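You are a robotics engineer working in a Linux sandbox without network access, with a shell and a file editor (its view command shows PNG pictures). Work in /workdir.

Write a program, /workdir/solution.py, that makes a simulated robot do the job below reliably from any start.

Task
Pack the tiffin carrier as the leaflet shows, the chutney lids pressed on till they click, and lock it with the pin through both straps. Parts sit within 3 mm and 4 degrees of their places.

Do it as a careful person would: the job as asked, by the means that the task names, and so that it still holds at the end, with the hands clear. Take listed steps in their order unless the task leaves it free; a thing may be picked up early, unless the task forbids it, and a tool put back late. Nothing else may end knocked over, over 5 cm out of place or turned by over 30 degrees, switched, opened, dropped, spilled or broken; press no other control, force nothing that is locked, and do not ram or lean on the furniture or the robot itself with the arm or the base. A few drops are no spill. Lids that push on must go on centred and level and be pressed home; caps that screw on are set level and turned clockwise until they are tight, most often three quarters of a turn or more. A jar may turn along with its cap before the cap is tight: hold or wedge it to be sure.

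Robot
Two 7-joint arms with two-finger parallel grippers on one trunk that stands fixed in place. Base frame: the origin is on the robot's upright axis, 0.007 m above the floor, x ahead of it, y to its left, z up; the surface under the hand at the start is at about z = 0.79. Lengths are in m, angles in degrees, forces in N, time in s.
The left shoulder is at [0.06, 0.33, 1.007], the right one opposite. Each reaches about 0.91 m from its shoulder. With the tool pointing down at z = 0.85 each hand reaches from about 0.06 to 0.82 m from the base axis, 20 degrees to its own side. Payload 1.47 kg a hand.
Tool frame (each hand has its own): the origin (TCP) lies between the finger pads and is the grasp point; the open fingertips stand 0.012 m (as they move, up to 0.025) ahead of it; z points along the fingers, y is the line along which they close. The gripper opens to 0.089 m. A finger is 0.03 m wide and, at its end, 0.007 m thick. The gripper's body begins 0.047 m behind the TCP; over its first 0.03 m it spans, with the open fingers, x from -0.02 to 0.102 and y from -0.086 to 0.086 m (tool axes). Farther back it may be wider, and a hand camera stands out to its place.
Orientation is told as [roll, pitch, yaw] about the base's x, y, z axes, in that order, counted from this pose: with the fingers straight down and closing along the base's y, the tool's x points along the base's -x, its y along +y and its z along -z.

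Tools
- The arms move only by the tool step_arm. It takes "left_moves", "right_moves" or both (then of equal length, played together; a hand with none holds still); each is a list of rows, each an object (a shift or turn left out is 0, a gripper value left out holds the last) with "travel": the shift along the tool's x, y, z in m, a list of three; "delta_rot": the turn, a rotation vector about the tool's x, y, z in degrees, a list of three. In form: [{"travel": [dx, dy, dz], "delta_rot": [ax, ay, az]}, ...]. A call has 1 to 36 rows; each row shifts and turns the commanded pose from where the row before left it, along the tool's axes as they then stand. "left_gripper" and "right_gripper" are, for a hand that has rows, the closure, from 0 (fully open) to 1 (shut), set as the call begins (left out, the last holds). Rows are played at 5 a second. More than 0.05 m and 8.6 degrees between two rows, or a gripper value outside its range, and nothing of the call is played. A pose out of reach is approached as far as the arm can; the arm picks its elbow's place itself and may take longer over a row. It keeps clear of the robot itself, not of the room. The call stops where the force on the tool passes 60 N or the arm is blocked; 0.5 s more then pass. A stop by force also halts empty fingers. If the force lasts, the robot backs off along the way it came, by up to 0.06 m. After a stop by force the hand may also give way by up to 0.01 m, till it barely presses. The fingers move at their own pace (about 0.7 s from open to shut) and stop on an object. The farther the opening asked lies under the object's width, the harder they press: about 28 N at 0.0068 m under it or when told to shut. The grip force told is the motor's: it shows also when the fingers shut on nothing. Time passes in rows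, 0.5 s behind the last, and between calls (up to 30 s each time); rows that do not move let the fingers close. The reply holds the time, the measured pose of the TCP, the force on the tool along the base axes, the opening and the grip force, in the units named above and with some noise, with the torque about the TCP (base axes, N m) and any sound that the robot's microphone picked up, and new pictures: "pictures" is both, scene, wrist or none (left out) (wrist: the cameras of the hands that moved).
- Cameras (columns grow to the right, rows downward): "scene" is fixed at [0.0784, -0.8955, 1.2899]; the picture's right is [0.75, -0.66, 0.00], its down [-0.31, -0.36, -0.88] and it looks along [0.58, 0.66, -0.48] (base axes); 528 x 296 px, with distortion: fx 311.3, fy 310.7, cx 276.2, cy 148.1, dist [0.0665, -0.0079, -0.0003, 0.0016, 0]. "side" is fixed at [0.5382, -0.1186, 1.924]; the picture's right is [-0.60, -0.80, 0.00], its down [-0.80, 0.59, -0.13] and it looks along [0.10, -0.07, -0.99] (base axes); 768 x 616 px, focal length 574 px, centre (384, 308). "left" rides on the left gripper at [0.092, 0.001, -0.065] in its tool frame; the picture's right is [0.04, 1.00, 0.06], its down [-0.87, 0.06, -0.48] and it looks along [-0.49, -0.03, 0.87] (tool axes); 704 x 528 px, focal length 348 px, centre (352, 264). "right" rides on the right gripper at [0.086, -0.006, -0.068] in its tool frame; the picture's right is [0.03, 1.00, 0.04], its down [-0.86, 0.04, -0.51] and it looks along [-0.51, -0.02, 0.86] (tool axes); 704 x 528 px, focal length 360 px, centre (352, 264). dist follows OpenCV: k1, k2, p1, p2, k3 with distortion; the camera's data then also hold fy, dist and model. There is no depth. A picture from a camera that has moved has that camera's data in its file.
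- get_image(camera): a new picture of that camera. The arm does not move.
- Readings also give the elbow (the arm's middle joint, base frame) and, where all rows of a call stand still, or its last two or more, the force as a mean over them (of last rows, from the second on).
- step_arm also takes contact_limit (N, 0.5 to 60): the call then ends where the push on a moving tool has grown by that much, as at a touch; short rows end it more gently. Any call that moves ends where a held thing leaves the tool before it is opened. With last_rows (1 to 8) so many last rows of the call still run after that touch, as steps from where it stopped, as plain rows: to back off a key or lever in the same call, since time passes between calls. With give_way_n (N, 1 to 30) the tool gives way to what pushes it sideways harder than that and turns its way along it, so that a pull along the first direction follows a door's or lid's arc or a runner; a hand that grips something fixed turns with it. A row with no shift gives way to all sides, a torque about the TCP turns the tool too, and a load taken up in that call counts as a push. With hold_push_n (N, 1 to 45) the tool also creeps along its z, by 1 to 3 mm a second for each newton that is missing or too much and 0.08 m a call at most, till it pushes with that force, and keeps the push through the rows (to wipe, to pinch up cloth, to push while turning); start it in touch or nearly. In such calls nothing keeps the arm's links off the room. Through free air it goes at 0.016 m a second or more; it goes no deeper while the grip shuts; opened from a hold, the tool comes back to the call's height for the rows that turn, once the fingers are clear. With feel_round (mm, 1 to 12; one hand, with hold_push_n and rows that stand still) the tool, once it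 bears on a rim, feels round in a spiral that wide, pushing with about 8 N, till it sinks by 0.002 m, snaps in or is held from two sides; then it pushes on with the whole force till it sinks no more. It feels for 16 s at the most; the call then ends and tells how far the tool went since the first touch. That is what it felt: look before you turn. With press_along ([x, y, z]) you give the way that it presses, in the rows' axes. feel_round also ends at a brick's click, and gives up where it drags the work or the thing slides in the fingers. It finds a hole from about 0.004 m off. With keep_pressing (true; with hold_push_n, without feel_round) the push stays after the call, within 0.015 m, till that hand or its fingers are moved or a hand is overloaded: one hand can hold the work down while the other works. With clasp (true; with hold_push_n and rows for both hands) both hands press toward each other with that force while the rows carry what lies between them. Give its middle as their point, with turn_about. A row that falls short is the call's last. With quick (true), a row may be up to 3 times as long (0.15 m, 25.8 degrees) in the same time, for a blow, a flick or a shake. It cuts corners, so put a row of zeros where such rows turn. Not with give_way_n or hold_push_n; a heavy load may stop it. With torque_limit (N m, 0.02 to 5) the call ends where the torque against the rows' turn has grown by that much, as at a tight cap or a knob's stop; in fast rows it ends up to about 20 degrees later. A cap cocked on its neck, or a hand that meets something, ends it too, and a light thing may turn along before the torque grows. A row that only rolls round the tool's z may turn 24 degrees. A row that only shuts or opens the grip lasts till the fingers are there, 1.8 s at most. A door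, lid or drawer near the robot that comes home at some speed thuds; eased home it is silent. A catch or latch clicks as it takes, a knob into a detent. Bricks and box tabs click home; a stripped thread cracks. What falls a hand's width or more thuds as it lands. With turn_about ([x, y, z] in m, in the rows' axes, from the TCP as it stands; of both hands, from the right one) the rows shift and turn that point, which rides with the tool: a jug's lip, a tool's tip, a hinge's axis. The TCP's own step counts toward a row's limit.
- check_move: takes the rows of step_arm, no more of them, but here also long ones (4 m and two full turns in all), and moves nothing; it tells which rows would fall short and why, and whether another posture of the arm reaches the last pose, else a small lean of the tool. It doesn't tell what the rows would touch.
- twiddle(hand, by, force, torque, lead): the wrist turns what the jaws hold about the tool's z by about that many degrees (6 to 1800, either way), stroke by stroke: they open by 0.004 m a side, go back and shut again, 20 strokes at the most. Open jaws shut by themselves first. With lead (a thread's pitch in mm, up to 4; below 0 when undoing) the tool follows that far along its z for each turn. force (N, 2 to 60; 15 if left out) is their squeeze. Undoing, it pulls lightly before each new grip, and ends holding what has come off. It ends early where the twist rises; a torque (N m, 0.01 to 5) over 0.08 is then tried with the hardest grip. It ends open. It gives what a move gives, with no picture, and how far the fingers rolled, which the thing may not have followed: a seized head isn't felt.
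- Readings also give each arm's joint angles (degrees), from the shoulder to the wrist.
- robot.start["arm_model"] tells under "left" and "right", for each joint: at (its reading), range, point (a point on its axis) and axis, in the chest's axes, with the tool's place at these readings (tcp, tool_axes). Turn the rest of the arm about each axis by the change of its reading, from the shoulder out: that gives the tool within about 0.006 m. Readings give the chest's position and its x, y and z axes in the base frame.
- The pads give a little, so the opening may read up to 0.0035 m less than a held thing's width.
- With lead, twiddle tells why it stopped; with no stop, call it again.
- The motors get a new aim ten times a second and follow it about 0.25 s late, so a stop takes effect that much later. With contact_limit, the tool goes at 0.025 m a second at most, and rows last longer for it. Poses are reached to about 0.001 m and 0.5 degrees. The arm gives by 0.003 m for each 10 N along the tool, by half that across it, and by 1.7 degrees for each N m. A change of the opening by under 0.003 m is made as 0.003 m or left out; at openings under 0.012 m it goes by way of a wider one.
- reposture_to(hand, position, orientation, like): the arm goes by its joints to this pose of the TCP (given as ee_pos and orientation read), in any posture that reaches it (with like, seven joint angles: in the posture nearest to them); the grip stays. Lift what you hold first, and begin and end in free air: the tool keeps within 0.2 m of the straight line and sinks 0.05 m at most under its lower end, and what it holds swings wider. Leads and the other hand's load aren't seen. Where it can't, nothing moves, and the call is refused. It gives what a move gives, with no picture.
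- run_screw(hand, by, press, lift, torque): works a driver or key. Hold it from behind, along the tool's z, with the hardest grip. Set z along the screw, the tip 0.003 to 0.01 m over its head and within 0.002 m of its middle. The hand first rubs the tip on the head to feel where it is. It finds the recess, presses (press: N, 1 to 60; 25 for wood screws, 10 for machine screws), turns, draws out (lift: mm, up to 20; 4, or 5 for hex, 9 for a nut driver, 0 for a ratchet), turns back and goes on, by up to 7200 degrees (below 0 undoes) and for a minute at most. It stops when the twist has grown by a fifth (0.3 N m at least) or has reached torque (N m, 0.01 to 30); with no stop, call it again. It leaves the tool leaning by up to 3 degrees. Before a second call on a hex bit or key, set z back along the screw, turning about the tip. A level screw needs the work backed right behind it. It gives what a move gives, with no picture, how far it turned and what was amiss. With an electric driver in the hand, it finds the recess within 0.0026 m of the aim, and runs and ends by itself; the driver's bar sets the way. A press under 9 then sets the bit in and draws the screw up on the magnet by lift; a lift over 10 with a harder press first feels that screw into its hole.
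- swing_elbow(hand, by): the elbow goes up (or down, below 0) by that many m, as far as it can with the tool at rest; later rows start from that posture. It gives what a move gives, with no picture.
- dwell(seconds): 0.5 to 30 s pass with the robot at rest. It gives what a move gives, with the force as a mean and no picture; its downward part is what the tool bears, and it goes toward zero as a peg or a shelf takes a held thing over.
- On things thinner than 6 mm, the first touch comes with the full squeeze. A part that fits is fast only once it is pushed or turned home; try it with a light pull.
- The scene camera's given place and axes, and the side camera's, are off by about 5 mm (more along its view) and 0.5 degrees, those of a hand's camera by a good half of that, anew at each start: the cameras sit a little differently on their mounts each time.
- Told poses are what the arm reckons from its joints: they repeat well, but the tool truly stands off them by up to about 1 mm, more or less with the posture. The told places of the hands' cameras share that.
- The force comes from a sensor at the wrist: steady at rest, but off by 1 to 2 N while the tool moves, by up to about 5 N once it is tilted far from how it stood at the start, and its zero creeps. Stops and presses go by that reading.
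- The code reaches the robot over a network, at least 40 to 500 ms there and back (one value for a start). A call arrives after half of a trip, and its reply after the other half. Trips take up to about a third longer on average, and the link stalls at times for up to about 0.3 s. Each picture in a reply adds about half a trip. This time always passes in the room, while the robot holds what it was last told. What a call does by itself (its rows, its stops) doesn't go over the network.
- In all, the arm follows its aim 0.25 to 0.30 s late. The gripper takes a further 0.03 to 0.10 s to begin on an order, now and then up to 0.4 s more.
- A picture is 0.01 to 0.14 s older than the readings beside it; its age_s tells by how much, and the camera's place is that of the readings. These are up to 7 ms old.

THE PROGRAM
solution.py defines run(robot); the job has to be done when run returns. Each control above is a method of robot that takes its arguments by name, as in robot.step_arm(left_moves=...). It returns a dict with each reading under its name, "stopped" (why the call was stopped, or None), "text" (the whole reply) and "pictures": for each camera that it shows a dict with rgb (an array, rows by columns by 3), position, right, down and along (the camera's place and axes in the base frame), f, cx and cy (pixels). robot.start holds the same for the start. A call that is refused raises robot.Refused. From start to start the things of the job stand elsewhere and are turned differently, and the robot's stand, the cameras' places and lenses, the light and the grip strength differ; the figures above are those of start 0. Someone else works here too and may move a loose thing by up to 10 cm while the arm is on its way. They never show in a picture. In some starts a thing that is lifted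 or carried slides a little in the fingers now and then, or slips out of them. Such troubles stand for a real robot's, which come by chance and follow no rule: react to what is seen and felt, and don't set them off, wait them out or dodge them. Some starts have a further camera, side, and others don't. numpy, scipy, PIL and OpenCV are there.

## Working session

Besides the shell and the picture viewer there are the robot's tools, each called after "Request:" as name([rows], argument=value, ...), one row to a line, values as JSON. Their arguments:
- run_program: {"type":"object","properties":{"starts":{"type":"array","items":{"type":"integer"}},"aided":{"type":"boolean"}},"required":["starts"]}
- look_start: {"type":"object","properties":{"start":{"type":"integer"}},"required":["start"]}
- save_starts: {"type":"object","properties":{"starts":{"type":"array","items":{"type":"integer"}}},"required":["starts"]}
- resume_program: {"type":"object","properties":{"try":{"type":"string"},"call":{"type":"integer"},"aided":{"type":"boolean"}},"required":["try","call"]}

Start 0 reads:
t: 0.0
left_ee_pos: [0.3902, 0.0334, 1.0455]
left_orientation: [0.0, 0.0, 0.0]
left_wrist_force: [0.0, 0.0, 0.0]
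left_moment: [0.0, 0.0, 0.0]
left_gripper_width: 0.0888
left_grasp_force: 0.0
left_joint angles: [35.6, -6.9, 5.9, 111.5, 0.7, 75.4, -138.6]
left_elbow: [0.0699, 0.316, 1.3039]
right_ee_pos: [0.423, -0.3262, 1.0678]
right_orientation: [0.0, 0.0, 0.0]
right_wrist_force: [0.0, 0.0, 0.0]
right_moment: [0.0, 0.0, 0.0]
right_gripper_width: 0.0888
right_grasp_force: 0.1
right_joint angles: [66.9, -39.1, -47.4, 120.9, -27.7, 88.2, -152.3]
right_elbow: [0.0342, -0.4901, 1.2568]
chest position: [-0.0001, -0.0, 1.007]
chest axes: [[1.0, 0.0002, 0.0], [-0.0002, 1.0, 0.0], [0.0, 0.0, 1.0]]
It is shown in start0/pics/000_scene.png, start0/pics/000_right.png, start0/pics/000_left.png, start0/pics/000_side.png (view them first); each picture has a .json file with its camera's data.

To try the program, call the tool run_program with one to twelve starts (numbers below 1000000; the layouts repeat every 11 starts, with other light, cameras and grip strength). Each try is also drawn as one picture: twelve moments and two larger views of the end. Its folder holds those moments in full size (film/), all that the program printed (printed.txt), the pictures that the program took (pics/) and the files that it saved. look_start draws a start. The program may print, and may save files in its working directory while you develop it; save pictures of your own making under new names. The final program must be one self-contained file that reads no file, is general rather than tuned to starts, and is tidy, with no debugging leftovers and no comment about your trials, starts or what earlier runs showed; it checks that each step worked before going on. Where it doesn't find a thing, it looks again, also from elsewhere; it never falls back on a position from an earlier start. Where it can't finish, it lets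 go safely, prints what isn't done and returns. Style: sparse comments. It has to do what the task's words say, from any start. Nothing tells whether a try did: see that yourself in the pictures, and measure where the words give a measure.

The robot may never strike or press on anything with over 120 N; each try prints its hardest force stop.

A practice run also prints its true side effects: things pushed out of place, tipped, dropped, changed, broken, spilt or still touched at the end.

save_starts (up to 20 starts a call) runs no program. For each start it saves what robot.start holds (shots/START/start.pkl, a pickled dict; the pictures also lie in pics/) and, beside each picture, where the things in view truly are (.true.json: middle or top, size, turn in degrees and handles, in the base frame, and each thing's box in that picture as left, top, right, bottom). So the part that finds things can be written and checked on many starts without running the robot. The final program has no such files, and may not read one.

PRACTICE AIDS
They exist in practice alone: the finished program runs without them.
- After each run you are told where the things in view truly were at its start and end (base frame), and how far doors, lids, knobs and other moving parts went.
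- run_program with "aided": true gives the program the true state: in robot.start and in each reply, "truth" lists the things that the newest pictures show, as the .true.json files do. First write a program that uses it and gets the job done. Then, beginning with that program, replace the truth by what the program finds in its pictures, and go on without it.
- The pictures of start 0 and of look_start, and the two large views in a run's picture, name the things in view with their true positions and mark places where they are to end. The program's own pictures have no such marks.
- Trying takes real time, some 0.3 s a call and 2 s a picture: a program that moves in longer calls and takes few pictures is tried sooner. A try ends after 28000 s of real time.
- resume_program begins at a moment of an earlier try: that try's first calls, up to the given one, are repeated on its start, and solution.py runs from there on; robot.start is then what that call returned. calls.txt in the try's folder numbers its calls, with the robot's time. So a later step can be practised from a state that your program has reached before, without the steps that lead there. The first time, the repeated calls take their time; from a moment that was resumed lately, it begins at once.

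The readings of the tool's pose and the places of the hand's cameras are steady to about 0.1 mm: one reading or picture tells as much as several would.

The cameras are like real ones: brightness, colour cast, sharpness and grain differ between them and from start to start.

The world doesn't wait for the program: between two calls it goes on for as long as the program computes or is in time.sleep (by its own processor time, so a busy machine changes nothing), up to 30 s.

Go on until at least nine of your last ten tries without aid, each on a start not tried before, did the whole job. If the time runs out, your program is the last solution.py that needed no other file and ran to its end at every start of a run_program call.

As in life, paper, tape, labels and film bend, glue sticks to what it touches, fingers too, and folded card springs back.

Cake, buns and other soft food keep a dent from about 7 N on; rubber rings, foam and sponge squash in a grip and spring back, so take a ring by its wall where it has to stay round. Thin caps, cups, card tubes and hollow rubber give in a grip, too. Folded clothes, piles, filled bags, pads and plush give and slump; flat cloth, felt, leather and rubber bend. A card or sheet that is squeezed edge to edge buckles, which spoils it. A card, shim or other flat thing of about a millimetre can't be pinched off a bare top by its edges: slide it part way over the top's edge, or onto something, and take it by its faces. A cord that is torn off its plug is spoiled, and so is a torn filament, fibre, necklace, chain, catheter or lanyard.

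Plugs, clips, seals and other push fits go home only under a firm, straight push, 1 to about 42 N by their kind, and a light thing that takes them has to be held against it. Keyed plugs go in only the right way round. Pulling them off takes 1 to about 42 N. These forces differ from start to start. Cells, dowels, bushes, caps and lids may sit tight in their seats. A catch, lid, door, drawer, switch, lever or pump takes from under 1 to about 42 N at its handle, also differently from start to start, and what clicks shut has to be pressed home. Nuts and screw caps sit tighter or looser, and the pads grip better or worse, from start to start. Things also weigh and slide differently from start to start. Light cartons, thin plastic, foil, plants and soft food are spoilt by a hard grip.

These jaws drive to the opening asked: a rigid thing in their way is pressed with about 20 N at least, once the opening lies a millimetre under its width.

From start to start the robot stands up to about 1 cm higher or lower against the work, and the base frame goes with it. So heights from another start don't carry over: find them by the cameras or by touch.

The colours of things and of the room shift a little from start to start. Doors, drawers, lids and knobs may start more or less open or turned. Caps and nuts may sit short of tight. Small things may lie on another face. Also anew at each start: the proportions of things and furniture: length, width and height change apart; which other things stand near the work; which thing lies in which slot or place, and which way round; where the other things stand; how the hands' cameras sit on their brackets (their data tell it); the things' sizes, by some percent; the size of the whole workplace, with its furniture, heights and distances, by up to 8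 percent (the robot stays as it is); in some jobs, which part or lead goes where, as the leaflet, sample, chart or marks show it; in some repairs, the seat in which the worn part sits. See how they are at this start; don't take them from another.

```bash
cd /workdir; ls -laR . | head -50; cat start0/pics/*.json; nproc; free -g; python3 -c "import cv2, scipy, numpy; print(cv2.__version__, scipy.__version__, numpy.__version__)"
```

```text
.:
total 16
drwxr-xr-x  4 agent agent 4096 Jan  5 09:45 .
drwxr-xr-x 22 root  root  4096 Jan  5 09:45 ..
drwxr-xr-x  2 agent agent 4096 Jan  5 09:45 pics
drwxr-xr-x  3 agent agent 4096 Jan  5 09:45 start0

./pics:
total 8
drwxr-xr-x 2 agent agent 4096 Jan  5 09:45 .
drwxr-xr-x 4 agent agent 4096 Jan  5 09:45 ..

./start0:
total 12
drwxr-xr-x 3 agent agent 4096 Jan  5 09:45 .
drwxr-xr-x 4 agent agent 4096 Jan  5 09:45 ..
drwxr-xr-x 2 agent agent 4096 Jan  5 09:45 pics

./start0/pics:
total 1956
drwxr-xr-x 2 agent agent   4096 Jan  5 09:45 .
drwxr-xr-x 3 agent agent   4096 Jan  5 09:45 ..
-rw-r--r-- 1 agent agent    200 Jan  1  1970 000_left.json
-rw-r--r-- 1 agent agent 462067 Jan  1  1970 000_left.png
-rw-r--r-- 1 agent agent    198 Jan  1  1970 000_right.json
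-rw-r--r-- 1 agent agent 595454 Jan  1  1970 000_right.png
-rw-r--r-- 1 agent agent    277 Jan  1  1970 000_scene.json
-rw-r--r-- 1 agent agent 239361 Jan  1  1970 000_scene.png
-rw-r--r-- 1 agent agent    199 Jan  1  1970 000_side.json
-rw-r--r-- 1 agent agent 675202 Jan  1  1970 000_side.png
{"position": [0.2992, 0.0353, 1.1105], "right": [-0.0386, 0.9975, -0.0592], "down": [0.8741, 0.0625, 0.4818], "along": [0.4843, -0.0331, -0.8743], "f": 348.5, "cx": 352.0, "cy": 264.0, "age_s": 0.054}{"position": [0.3373, -0.332, 1.1369], "right": [-0.0268, 0.9989, -0.038], "down": [0.8618, 0.0423, 0.5055], "along": [0.5066, -0.0191, -0.862], "f": 359.5, "cx": 352.0, "cy": 264.0, "age_s": 0.023}{"position": [0.0784, -0.8955, 1.2899], "right": [0.7512, -0.6601, 0.0], "down": [-0.314, -0.3573, -0.8796], "along": [0.5806, 0.6608, -0.4757], "f": 311.3, "cx": 276.2, "cy": 148.1, "fy": 310.7, "dist": [0.0665, -0.0079, -0.0003, 0.0016, 0], "model": "radial", "age_s": 0.093}{"position": [0.5382, -0.1186, 1.924], "right": [-0.5971, -0.8022, 0.0], "down": [-0.7958, 0.5924, -0.1254], "along": [0.1006, -0.0749, -0.9921], "f": 573.6, "cx": 384.0, "cy": 308.0, "age_s": 0.084}2
               total        used        free      shared  buff/cache   available
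Mem:               3           0           3           0           0           3
Swap:              0           0           0
4.12.0 1.16.1 2.3.5
```

View /workdir/start0/pics/000_scene.png

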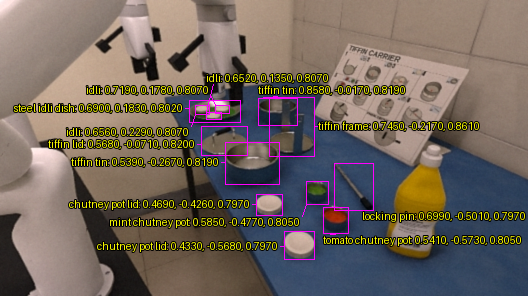

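View /workdir/start0/pics/000_side.png

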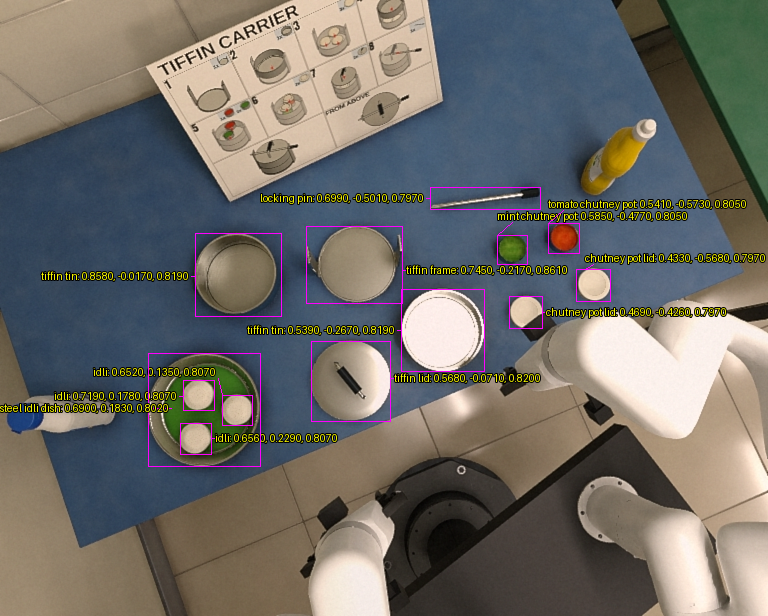

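View /workdir/start0/pics/000_left.png

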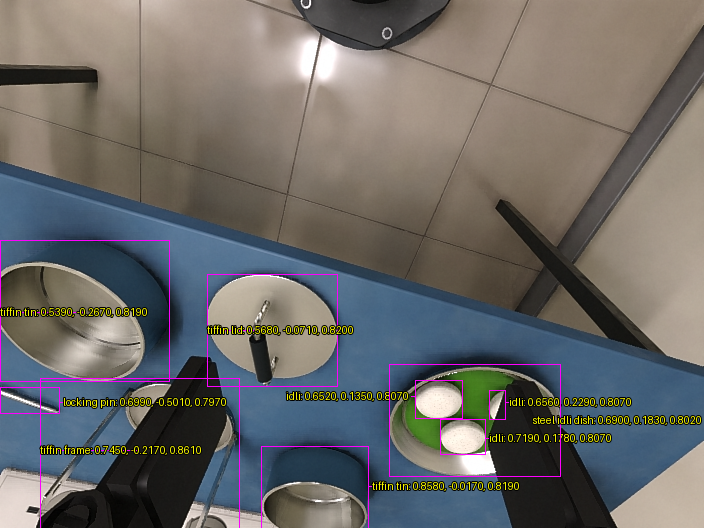

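View /workdir/start0/pics/000_right.png

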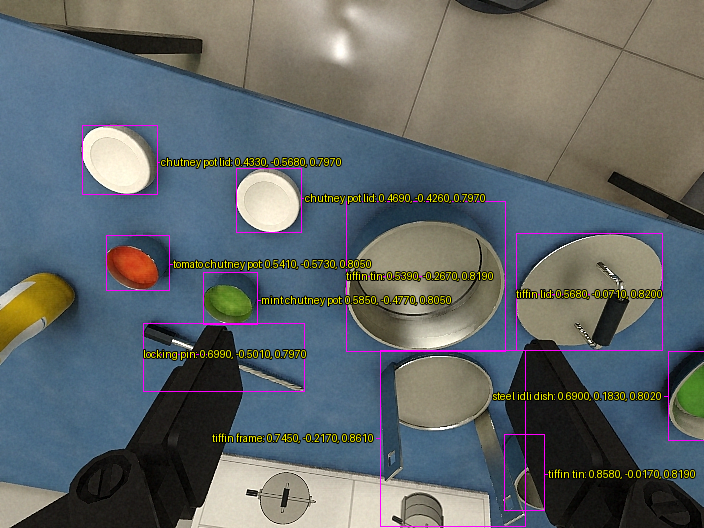

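Request:
save_starts(starts=[0,1,2,3,4,5,6,7,8,9,10,11,12,13,14,15,16,17,18,19])

```text
shots/0: start.pkl, pics/000_scene.true.json, pics/000_right.true.json, pics/000_left.true.json, pics/000_side.true.json
shots/1: start.pkl, pics/000_scene.true.json, pics/000_right.true.json, pics/000_left.true.json, pics/000_side.true.json
shots/2: start.pkl, pics/000_scene.true.json, pics/000_right.true.json, pics/000_left.true.json, pics/000_side.true.json
shots/3: start.pkl, pics/000_scene.true.json, pics/000_right.true.json, pics/000_left.true.json, pics/000_side.true.json
shots/4: start.pkl, pics/000_scene.true.json, pics/000_right.true.json, pics/000_left.true.json, pics/000_side.true.json
shots/5: start.pkl, pics/000_scene.true.json, pics/000_right.true.json, pics/000_left.true.json, pics/000_side.true.json
shots/6: start.pkl, pics/000_scene.true.json, pics/000_right.true.json, pics/000_left.true.json, pics/000_side.true.json
shots/7: start.pkl, pics/000_scene.true.json, pics/000_right.true.json, pics/000_left.true.json, pics/000_side.true.json
shots/8: start.pkl, pics/000_scene.true.json, pics/000_right.true.json, pics/000_left.true.json, pics/000_side.true.json
shots/9: start.pkl, pics/000_scene.true.json, pics/000_right.true.json, pics/000_left.true.json, pics/000_side.true.json
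shots/10: start.pkl, pics/000_scene.true.json, pics/000_right.true.json, pics/000_left.true.json, pics/000_side.true.json
shots/11: start.pkl, pics/000_scene.true.json, pics/000_right.true.json, pics/000_left.true.json, pics/000_side.true.json
shots/12: start.pkl, pics/000_scene.true.json, pics/000_right.true.json, pics/000_left.true.json, pics/000_side.true.json
shots/13: start.pkl, pics/000_scene.true.json, pics/000_right.true.json, pics/000_left.true.json, pics/000_side.true.json
shots/14: start.pkl, pics/000_scene.true.json, pics/000_right.true.json, pics/000_left.true.json, pics/000_side.true.json
shots/15: start.pkl, pics/000_scene.true.json, pics/000_right.true.json, pics/000_left.true.json, pics/000_side.true.json
shots/16: start.pkl, pics/000_scene.true.json, pics/000_right.true.json, pics/000_left.true.json, pics/000_side.true.json
shots/17: start.pkl, pics/000_scene.true.json, pics/000_right.true.json, pics/000_left.true.json, pics/000_side.true.json
shots/18: start.pkl, pics/000_scene.true.json, pics/000_right.true.json, pics/000_left.true.json, pics/000_side.true.json
shots/19: start.pkl, pics/000_scene.true.json, pics/000_right.true.json, pics/000_left.true.json, pics/000_side.true.json
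```

```bash
cd /workdir; ls shots/0 shots/0/pics; cat shots/0/pics/000_side.true.json; echo; python3 -c "
import pickle
s=pickle.load(open('shots/0/start.pkl','rb'))
for k,v in s.items():
    if k=='pictures':
        for c,p in v.items(): print(c,{a:(b if a!='rgb' else b.shape) for a,b in p.items()})
    else: print(k,':',v)
"
```

```text
shots/0:
pics
start.pkl

shots/0/pics:
000_left.json
000_left.png
000_left.true.json
000_right.json
000_right.png
000_right.true.json
000_scene.json
000_scene.png
000_scene.true.json
000_side.json
000_side.png
000_side.true.json
{"time_s": 0.0, "things": [{"name": "tiffin frame", "centre": [0.745, -0.217, 0.861], "size": [0.166, 0.153, 0.143], "yaw": -119.0, "tilt": 0, "foot_top_z": [0.79, 0.933], "box": [306, 226, 402, 303]}, {"name": "tiffin tin", "centre": [0.858, -0.017, 0.819], "size": [0.153, 0.153, 0.058], "yaw": 169.0, "tilt": 0, "foot_top_z": [0.79, 0.848], "box": [195, 233, 281, 316]}, {"name": "tiffin tin", "centre": [0.539, -0.267, 0.819], "size": [0.153, 0.153, 0.058], "yaw": 173.0, "tilt": 0, "foot_top_z": [0.79, 0.848], "box": [401, 289, 484, 371]}, {"name": "idli", "centre": [0.719, 0.178, 0.807], "size": [0.057, 0.057, 0.026], "yaw": -27.0, "tilt": 0, "foot_top_z": [0.794, 0.82], "box": [183, 380, 214, 410]}, {"name": "idli", "centre": [0.656, 0.229, 0.807], "size": [0.057, 0.057, 0.026], "yaw": 150.0, "tilt": 0, "foot_top_z": [0.794, 0.82], "box": [180, 423, 211, 454]}, {"name": "idli", "centre": [0.652, 0.135, 0.807], "size": [0.057, 0.057, 0.026], "yaw": -97.0, "tilt": 0, "foot_top_z": [0.794, 0.82], "box": [222, 395, 252, 425]}, {"name": "mint chutney pot", "centre": [0.585, -0.477, 0.805], "size": [0.056, 0.056, 0.031], "yaw": 160.0, "tilt": 0, "foot_top_z": [0.79, 0.821], "box": [497, 235, 527, 264]}, {"name":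 "tomato chutney pot", "centre": [0.541, -0.573, 0.805], "size": [0.056, 0.056, 0.031], "yaw": -157.0, "tilt": 0, "foot_top_z": [0.79, 0.821], "box": [548, 223, 579, 253]}, {"name": "tiffin lid", "centre": [0.568, -0.071, 0.82], "size": [0.153, 0.153, 0.06], "yaw": -87.0, "tilt": 0, "foot_top_z": [0.79, 0.849], "box": [311, 341, 390, 421]}, {"name": "locking pin", "centre": [0.699, -0.501, 0.797], "size": [0.221, 0.017, 0.017], "yaw": -118.0, "tilt": 1, "foot_top_z": [0.785, 0.808], "box": [430, 187, 540, 209]}, {"name": "chutney pot lid", "centre": [0.469, -0.426, 0.797], "size": [0.065, 0.065, 0.014], "yaw": 149.0, "tilt": 0, "foot_top_z": [0.79, 0.804], "box": [509, 296, 542, 328]}, {"name": "chutney pot lid", "centre": [0.433, -0.568, 0.797], "size": [0.065, 0.065, 0.014], "yaw": 149.0, "tilt": 0, "foot_top_z": [0.79, 0.804], "box": [576, 269, 610, 301]}, {"name": "steel idli dish", "centre": [0.69, 0.183, 0.802], "size": [0.204, 0.201, 0.025], "yaw": 175.0, "tilt": 0, "foot_top_z": [0.79, 0.815], "box": [148, 353, 260, 466]}]}
stopped : None
text : t: 0.0
left_ee_pos: [0.3902, 0.0334, 1.0455]
left_orientation: [0.0, 0.0, 0.0]
left_wrist_force: [0.0, 0.0, 0.0]
left_moment: [0.0, 0.0, 0.0]
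left_gripper_width: 0.0888
left_grasp_force: 0.0
left_joint angles: [35.6, -6.9, 5.9, 111.5, 0.7, 75.4, -138.6]
left_elbow: [0.0699, 0.316, 1.3039]
right_ee_pos: [0.423, -0.3262, 1.0678]
right_orientation: [0.0, 0.0, 0.0]
right_wrist_force: [0.0, 0.0, 0.0]
right_moment: [0.0, 0.0, 0.0]
right_gripper_width: 0.0888
right_grasp_force: 0.1
right_joint angles: [66.9, -39.1, -47.4, 120.9, -27.7, 88.2, -152.3]
right_elbow: [0.0342, -0.4901, 1.2568]
chest position: [-0.0001, -0.0, 1.007]
chest axes: [[1.0, 0.0002, 0.0], [-0.0002, 1.0, 0.0], [0.0, 0.0, 1.0]]
t : 0.0
left_ee_pos : [0.3902, 0.0334, 1.0455]
left_orientation : [0.0, 0.0, 0.0]
left_wrist_force : [0.0, 0.0, 0.0]
left_moment : [0.0, 0.0, 0.0]
left_gripper_width : 0.0888
left_grasp_force : 0.0
left_joint angles : [35.6, -6.9, 5.9, 111.5, 0.7, 75.4, -138.6]
left_elbow : [0.0699, 0.316, 1.3039]
right_ee_pos : [0.423, -0.3262, 1.0678]
right_orientation : [0.0, 0.0, 0.0]
right_wrist_force : [0.0, 0.0, 0.0]
right_moment : [0.0, 0.0, 0.0]
right_gripper_width : 0.0888
right_grasp_force : 0.1
right_joint angles : [66.9, -39.1, -47.4, 120.9, -27.7, 88.2, -152.3]
right_elbow : [0.0342, -0.4901, 1.2568]
chest position : [-0.0001, -0.0, 1.007]
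chest axes : [[1.0, 0.0002, 0.0], [-0.0002, 1.0, 0.0], [0.0, 0.0, 1.0]]
scene {'position': array([ 0.0784, -0.8955,  1.2899]), 'right': array([ 0.7512, -0.6601,  0.    ]), 'down': array([-0.314 , -0.3573, -0.8796]), 'along': array([ 0.5806,  0.6608, -0.4757]), 'f': 311.3, 'cx': 276.2, 'cy': 148.1, 'fy': 310.7, 'dist': array([ 0.0665, -0.0079, -0.0003,  0.0016,  0.    ]), 'model': 'radial', 'age_s': 0.093, 'rgb': (296, 528, 3)}
right {'position': array([ 0.3373, -0.332 ,  1.1369]), 'right': array([-0.0268,  0.9989, -0.038 ]), 'down': array([0.8618, 0.0423, 0.5055]), 'along': array([ 0.5066, -0.0191, -0.862 ]), 'f': 359.5, 'cx': 352.0, 'cy': 264.0, 'age_s': 0.023, 'rgb': (528, 704, 3)}
left {'position': array([0.2992, 0.0353, 1.1105]), 'right': array([-0.0386,  0.9975, -0.0592]), 'down': array([0.8741, 0.0625, 0.4818]), 'along': array([ 0.4843, -0.0331, -0.8743]), 'f': 348.5, 'cx': 352.0, 'cy': 264.0, 'age_s': 0.054, 'rgb': (528, 704, 3)}
side {'position': array([ 0.5382, -0.1186,  1.924 ]), 'right': array([-0.5971, -0.8022,  0.    ]), 'down': array([-0.7958,  0.5924, -0.1254]), 'along': array([ 0.1006, -0.0749, -0.9921]), 'f': 573.6, 'cx': 384.0, 'cy': 308.0, 'age_s': 0.084, 'rgb': (616, 768, 3)}
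arm_model : {'left': {'at': [35.63, -6.91, 5.93, 111.54, 0.73, 75.36, -138.64], 'range': [[-175.0, 175.0], [-116.0, 118.0], [-175.0, 175.0], [-3.0, 181.0], [-175.0, 175.0], [-95.0, 178.0], [-175.0, 175.0]], 'point': [[0.06, 0.33, 0.0], [0.06, 0.33, 0.0], [0.0313, 0.3505, 0.2909], [0.0703, 0.3159, 0.2972], [0.3332, 0.0834, 0.2854], [0.3332, 0.0834, 0.2854], [0.3903, 0.0333, 0.1884]], 'axis': [[0.0, 0.0, -1.0], [0.5825, 0.8128, 0.0], [0.0978, -0.0701, -0.9927], [0.6627, 0.7488, 0.0124], [-0.7265, 0.6388, 0.2532], [0.6604, 0.7509, 0.0002], [0.0002, -0.0004, 1.0]], 'slides': [False, False, False, False, False, False, False], 'tcp': [0.3903, 0.0333, 0.0386], 'tool_axes': [[-1.0, -0.0005, 0.0002], [-0.0005, 1.0, 0.0004], [-0.0002, 0.0004, -1.0]]}, 'right': {'at': [66.9, -39.1, -47.37, 120.87, -27.72, 88.19, -152.28], 'range': [[-175.0, 175.0], [-116.0, 118.0], [-175.0, 175.0], [-3.0, 181.0], [-175.0, 175.0], [-95.0, 178.0], [-175.0, 175.0]], 'point': [[0.06, -0.33, 0.0], [0.06, -0.33, 0.0], [-0.0125, -0.5, 0.2274], [0.0338, -0.4898, 0.2498], [0.3556, -0.3614, 0.3076], [0.3556, -0.3614, 0.3076], [0.4229, -0.3262, 0.2106]], 'axis': [[0.0, 0.0, 1.0], [-0.9198, 0.3924, 0.0], [-0.2475, -0.5801, 0.776], [-0.3989, 0.7909, 0.464], [0.8849, 0.4648, -0.0315], [-0.465, 0.8853, -0.0009], [0.0005, -0.0008, -1.0]], 'slides': [False, False, False, False, False, False, False], 'tcp': [0.423, -0.3263, 0.0608], 'tool_axes': [[-1.0, 0.0002, -0.0005], [0.0002, 1.0, -0.0008], [0.0005, -0.0008, -1.0]]}}
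```

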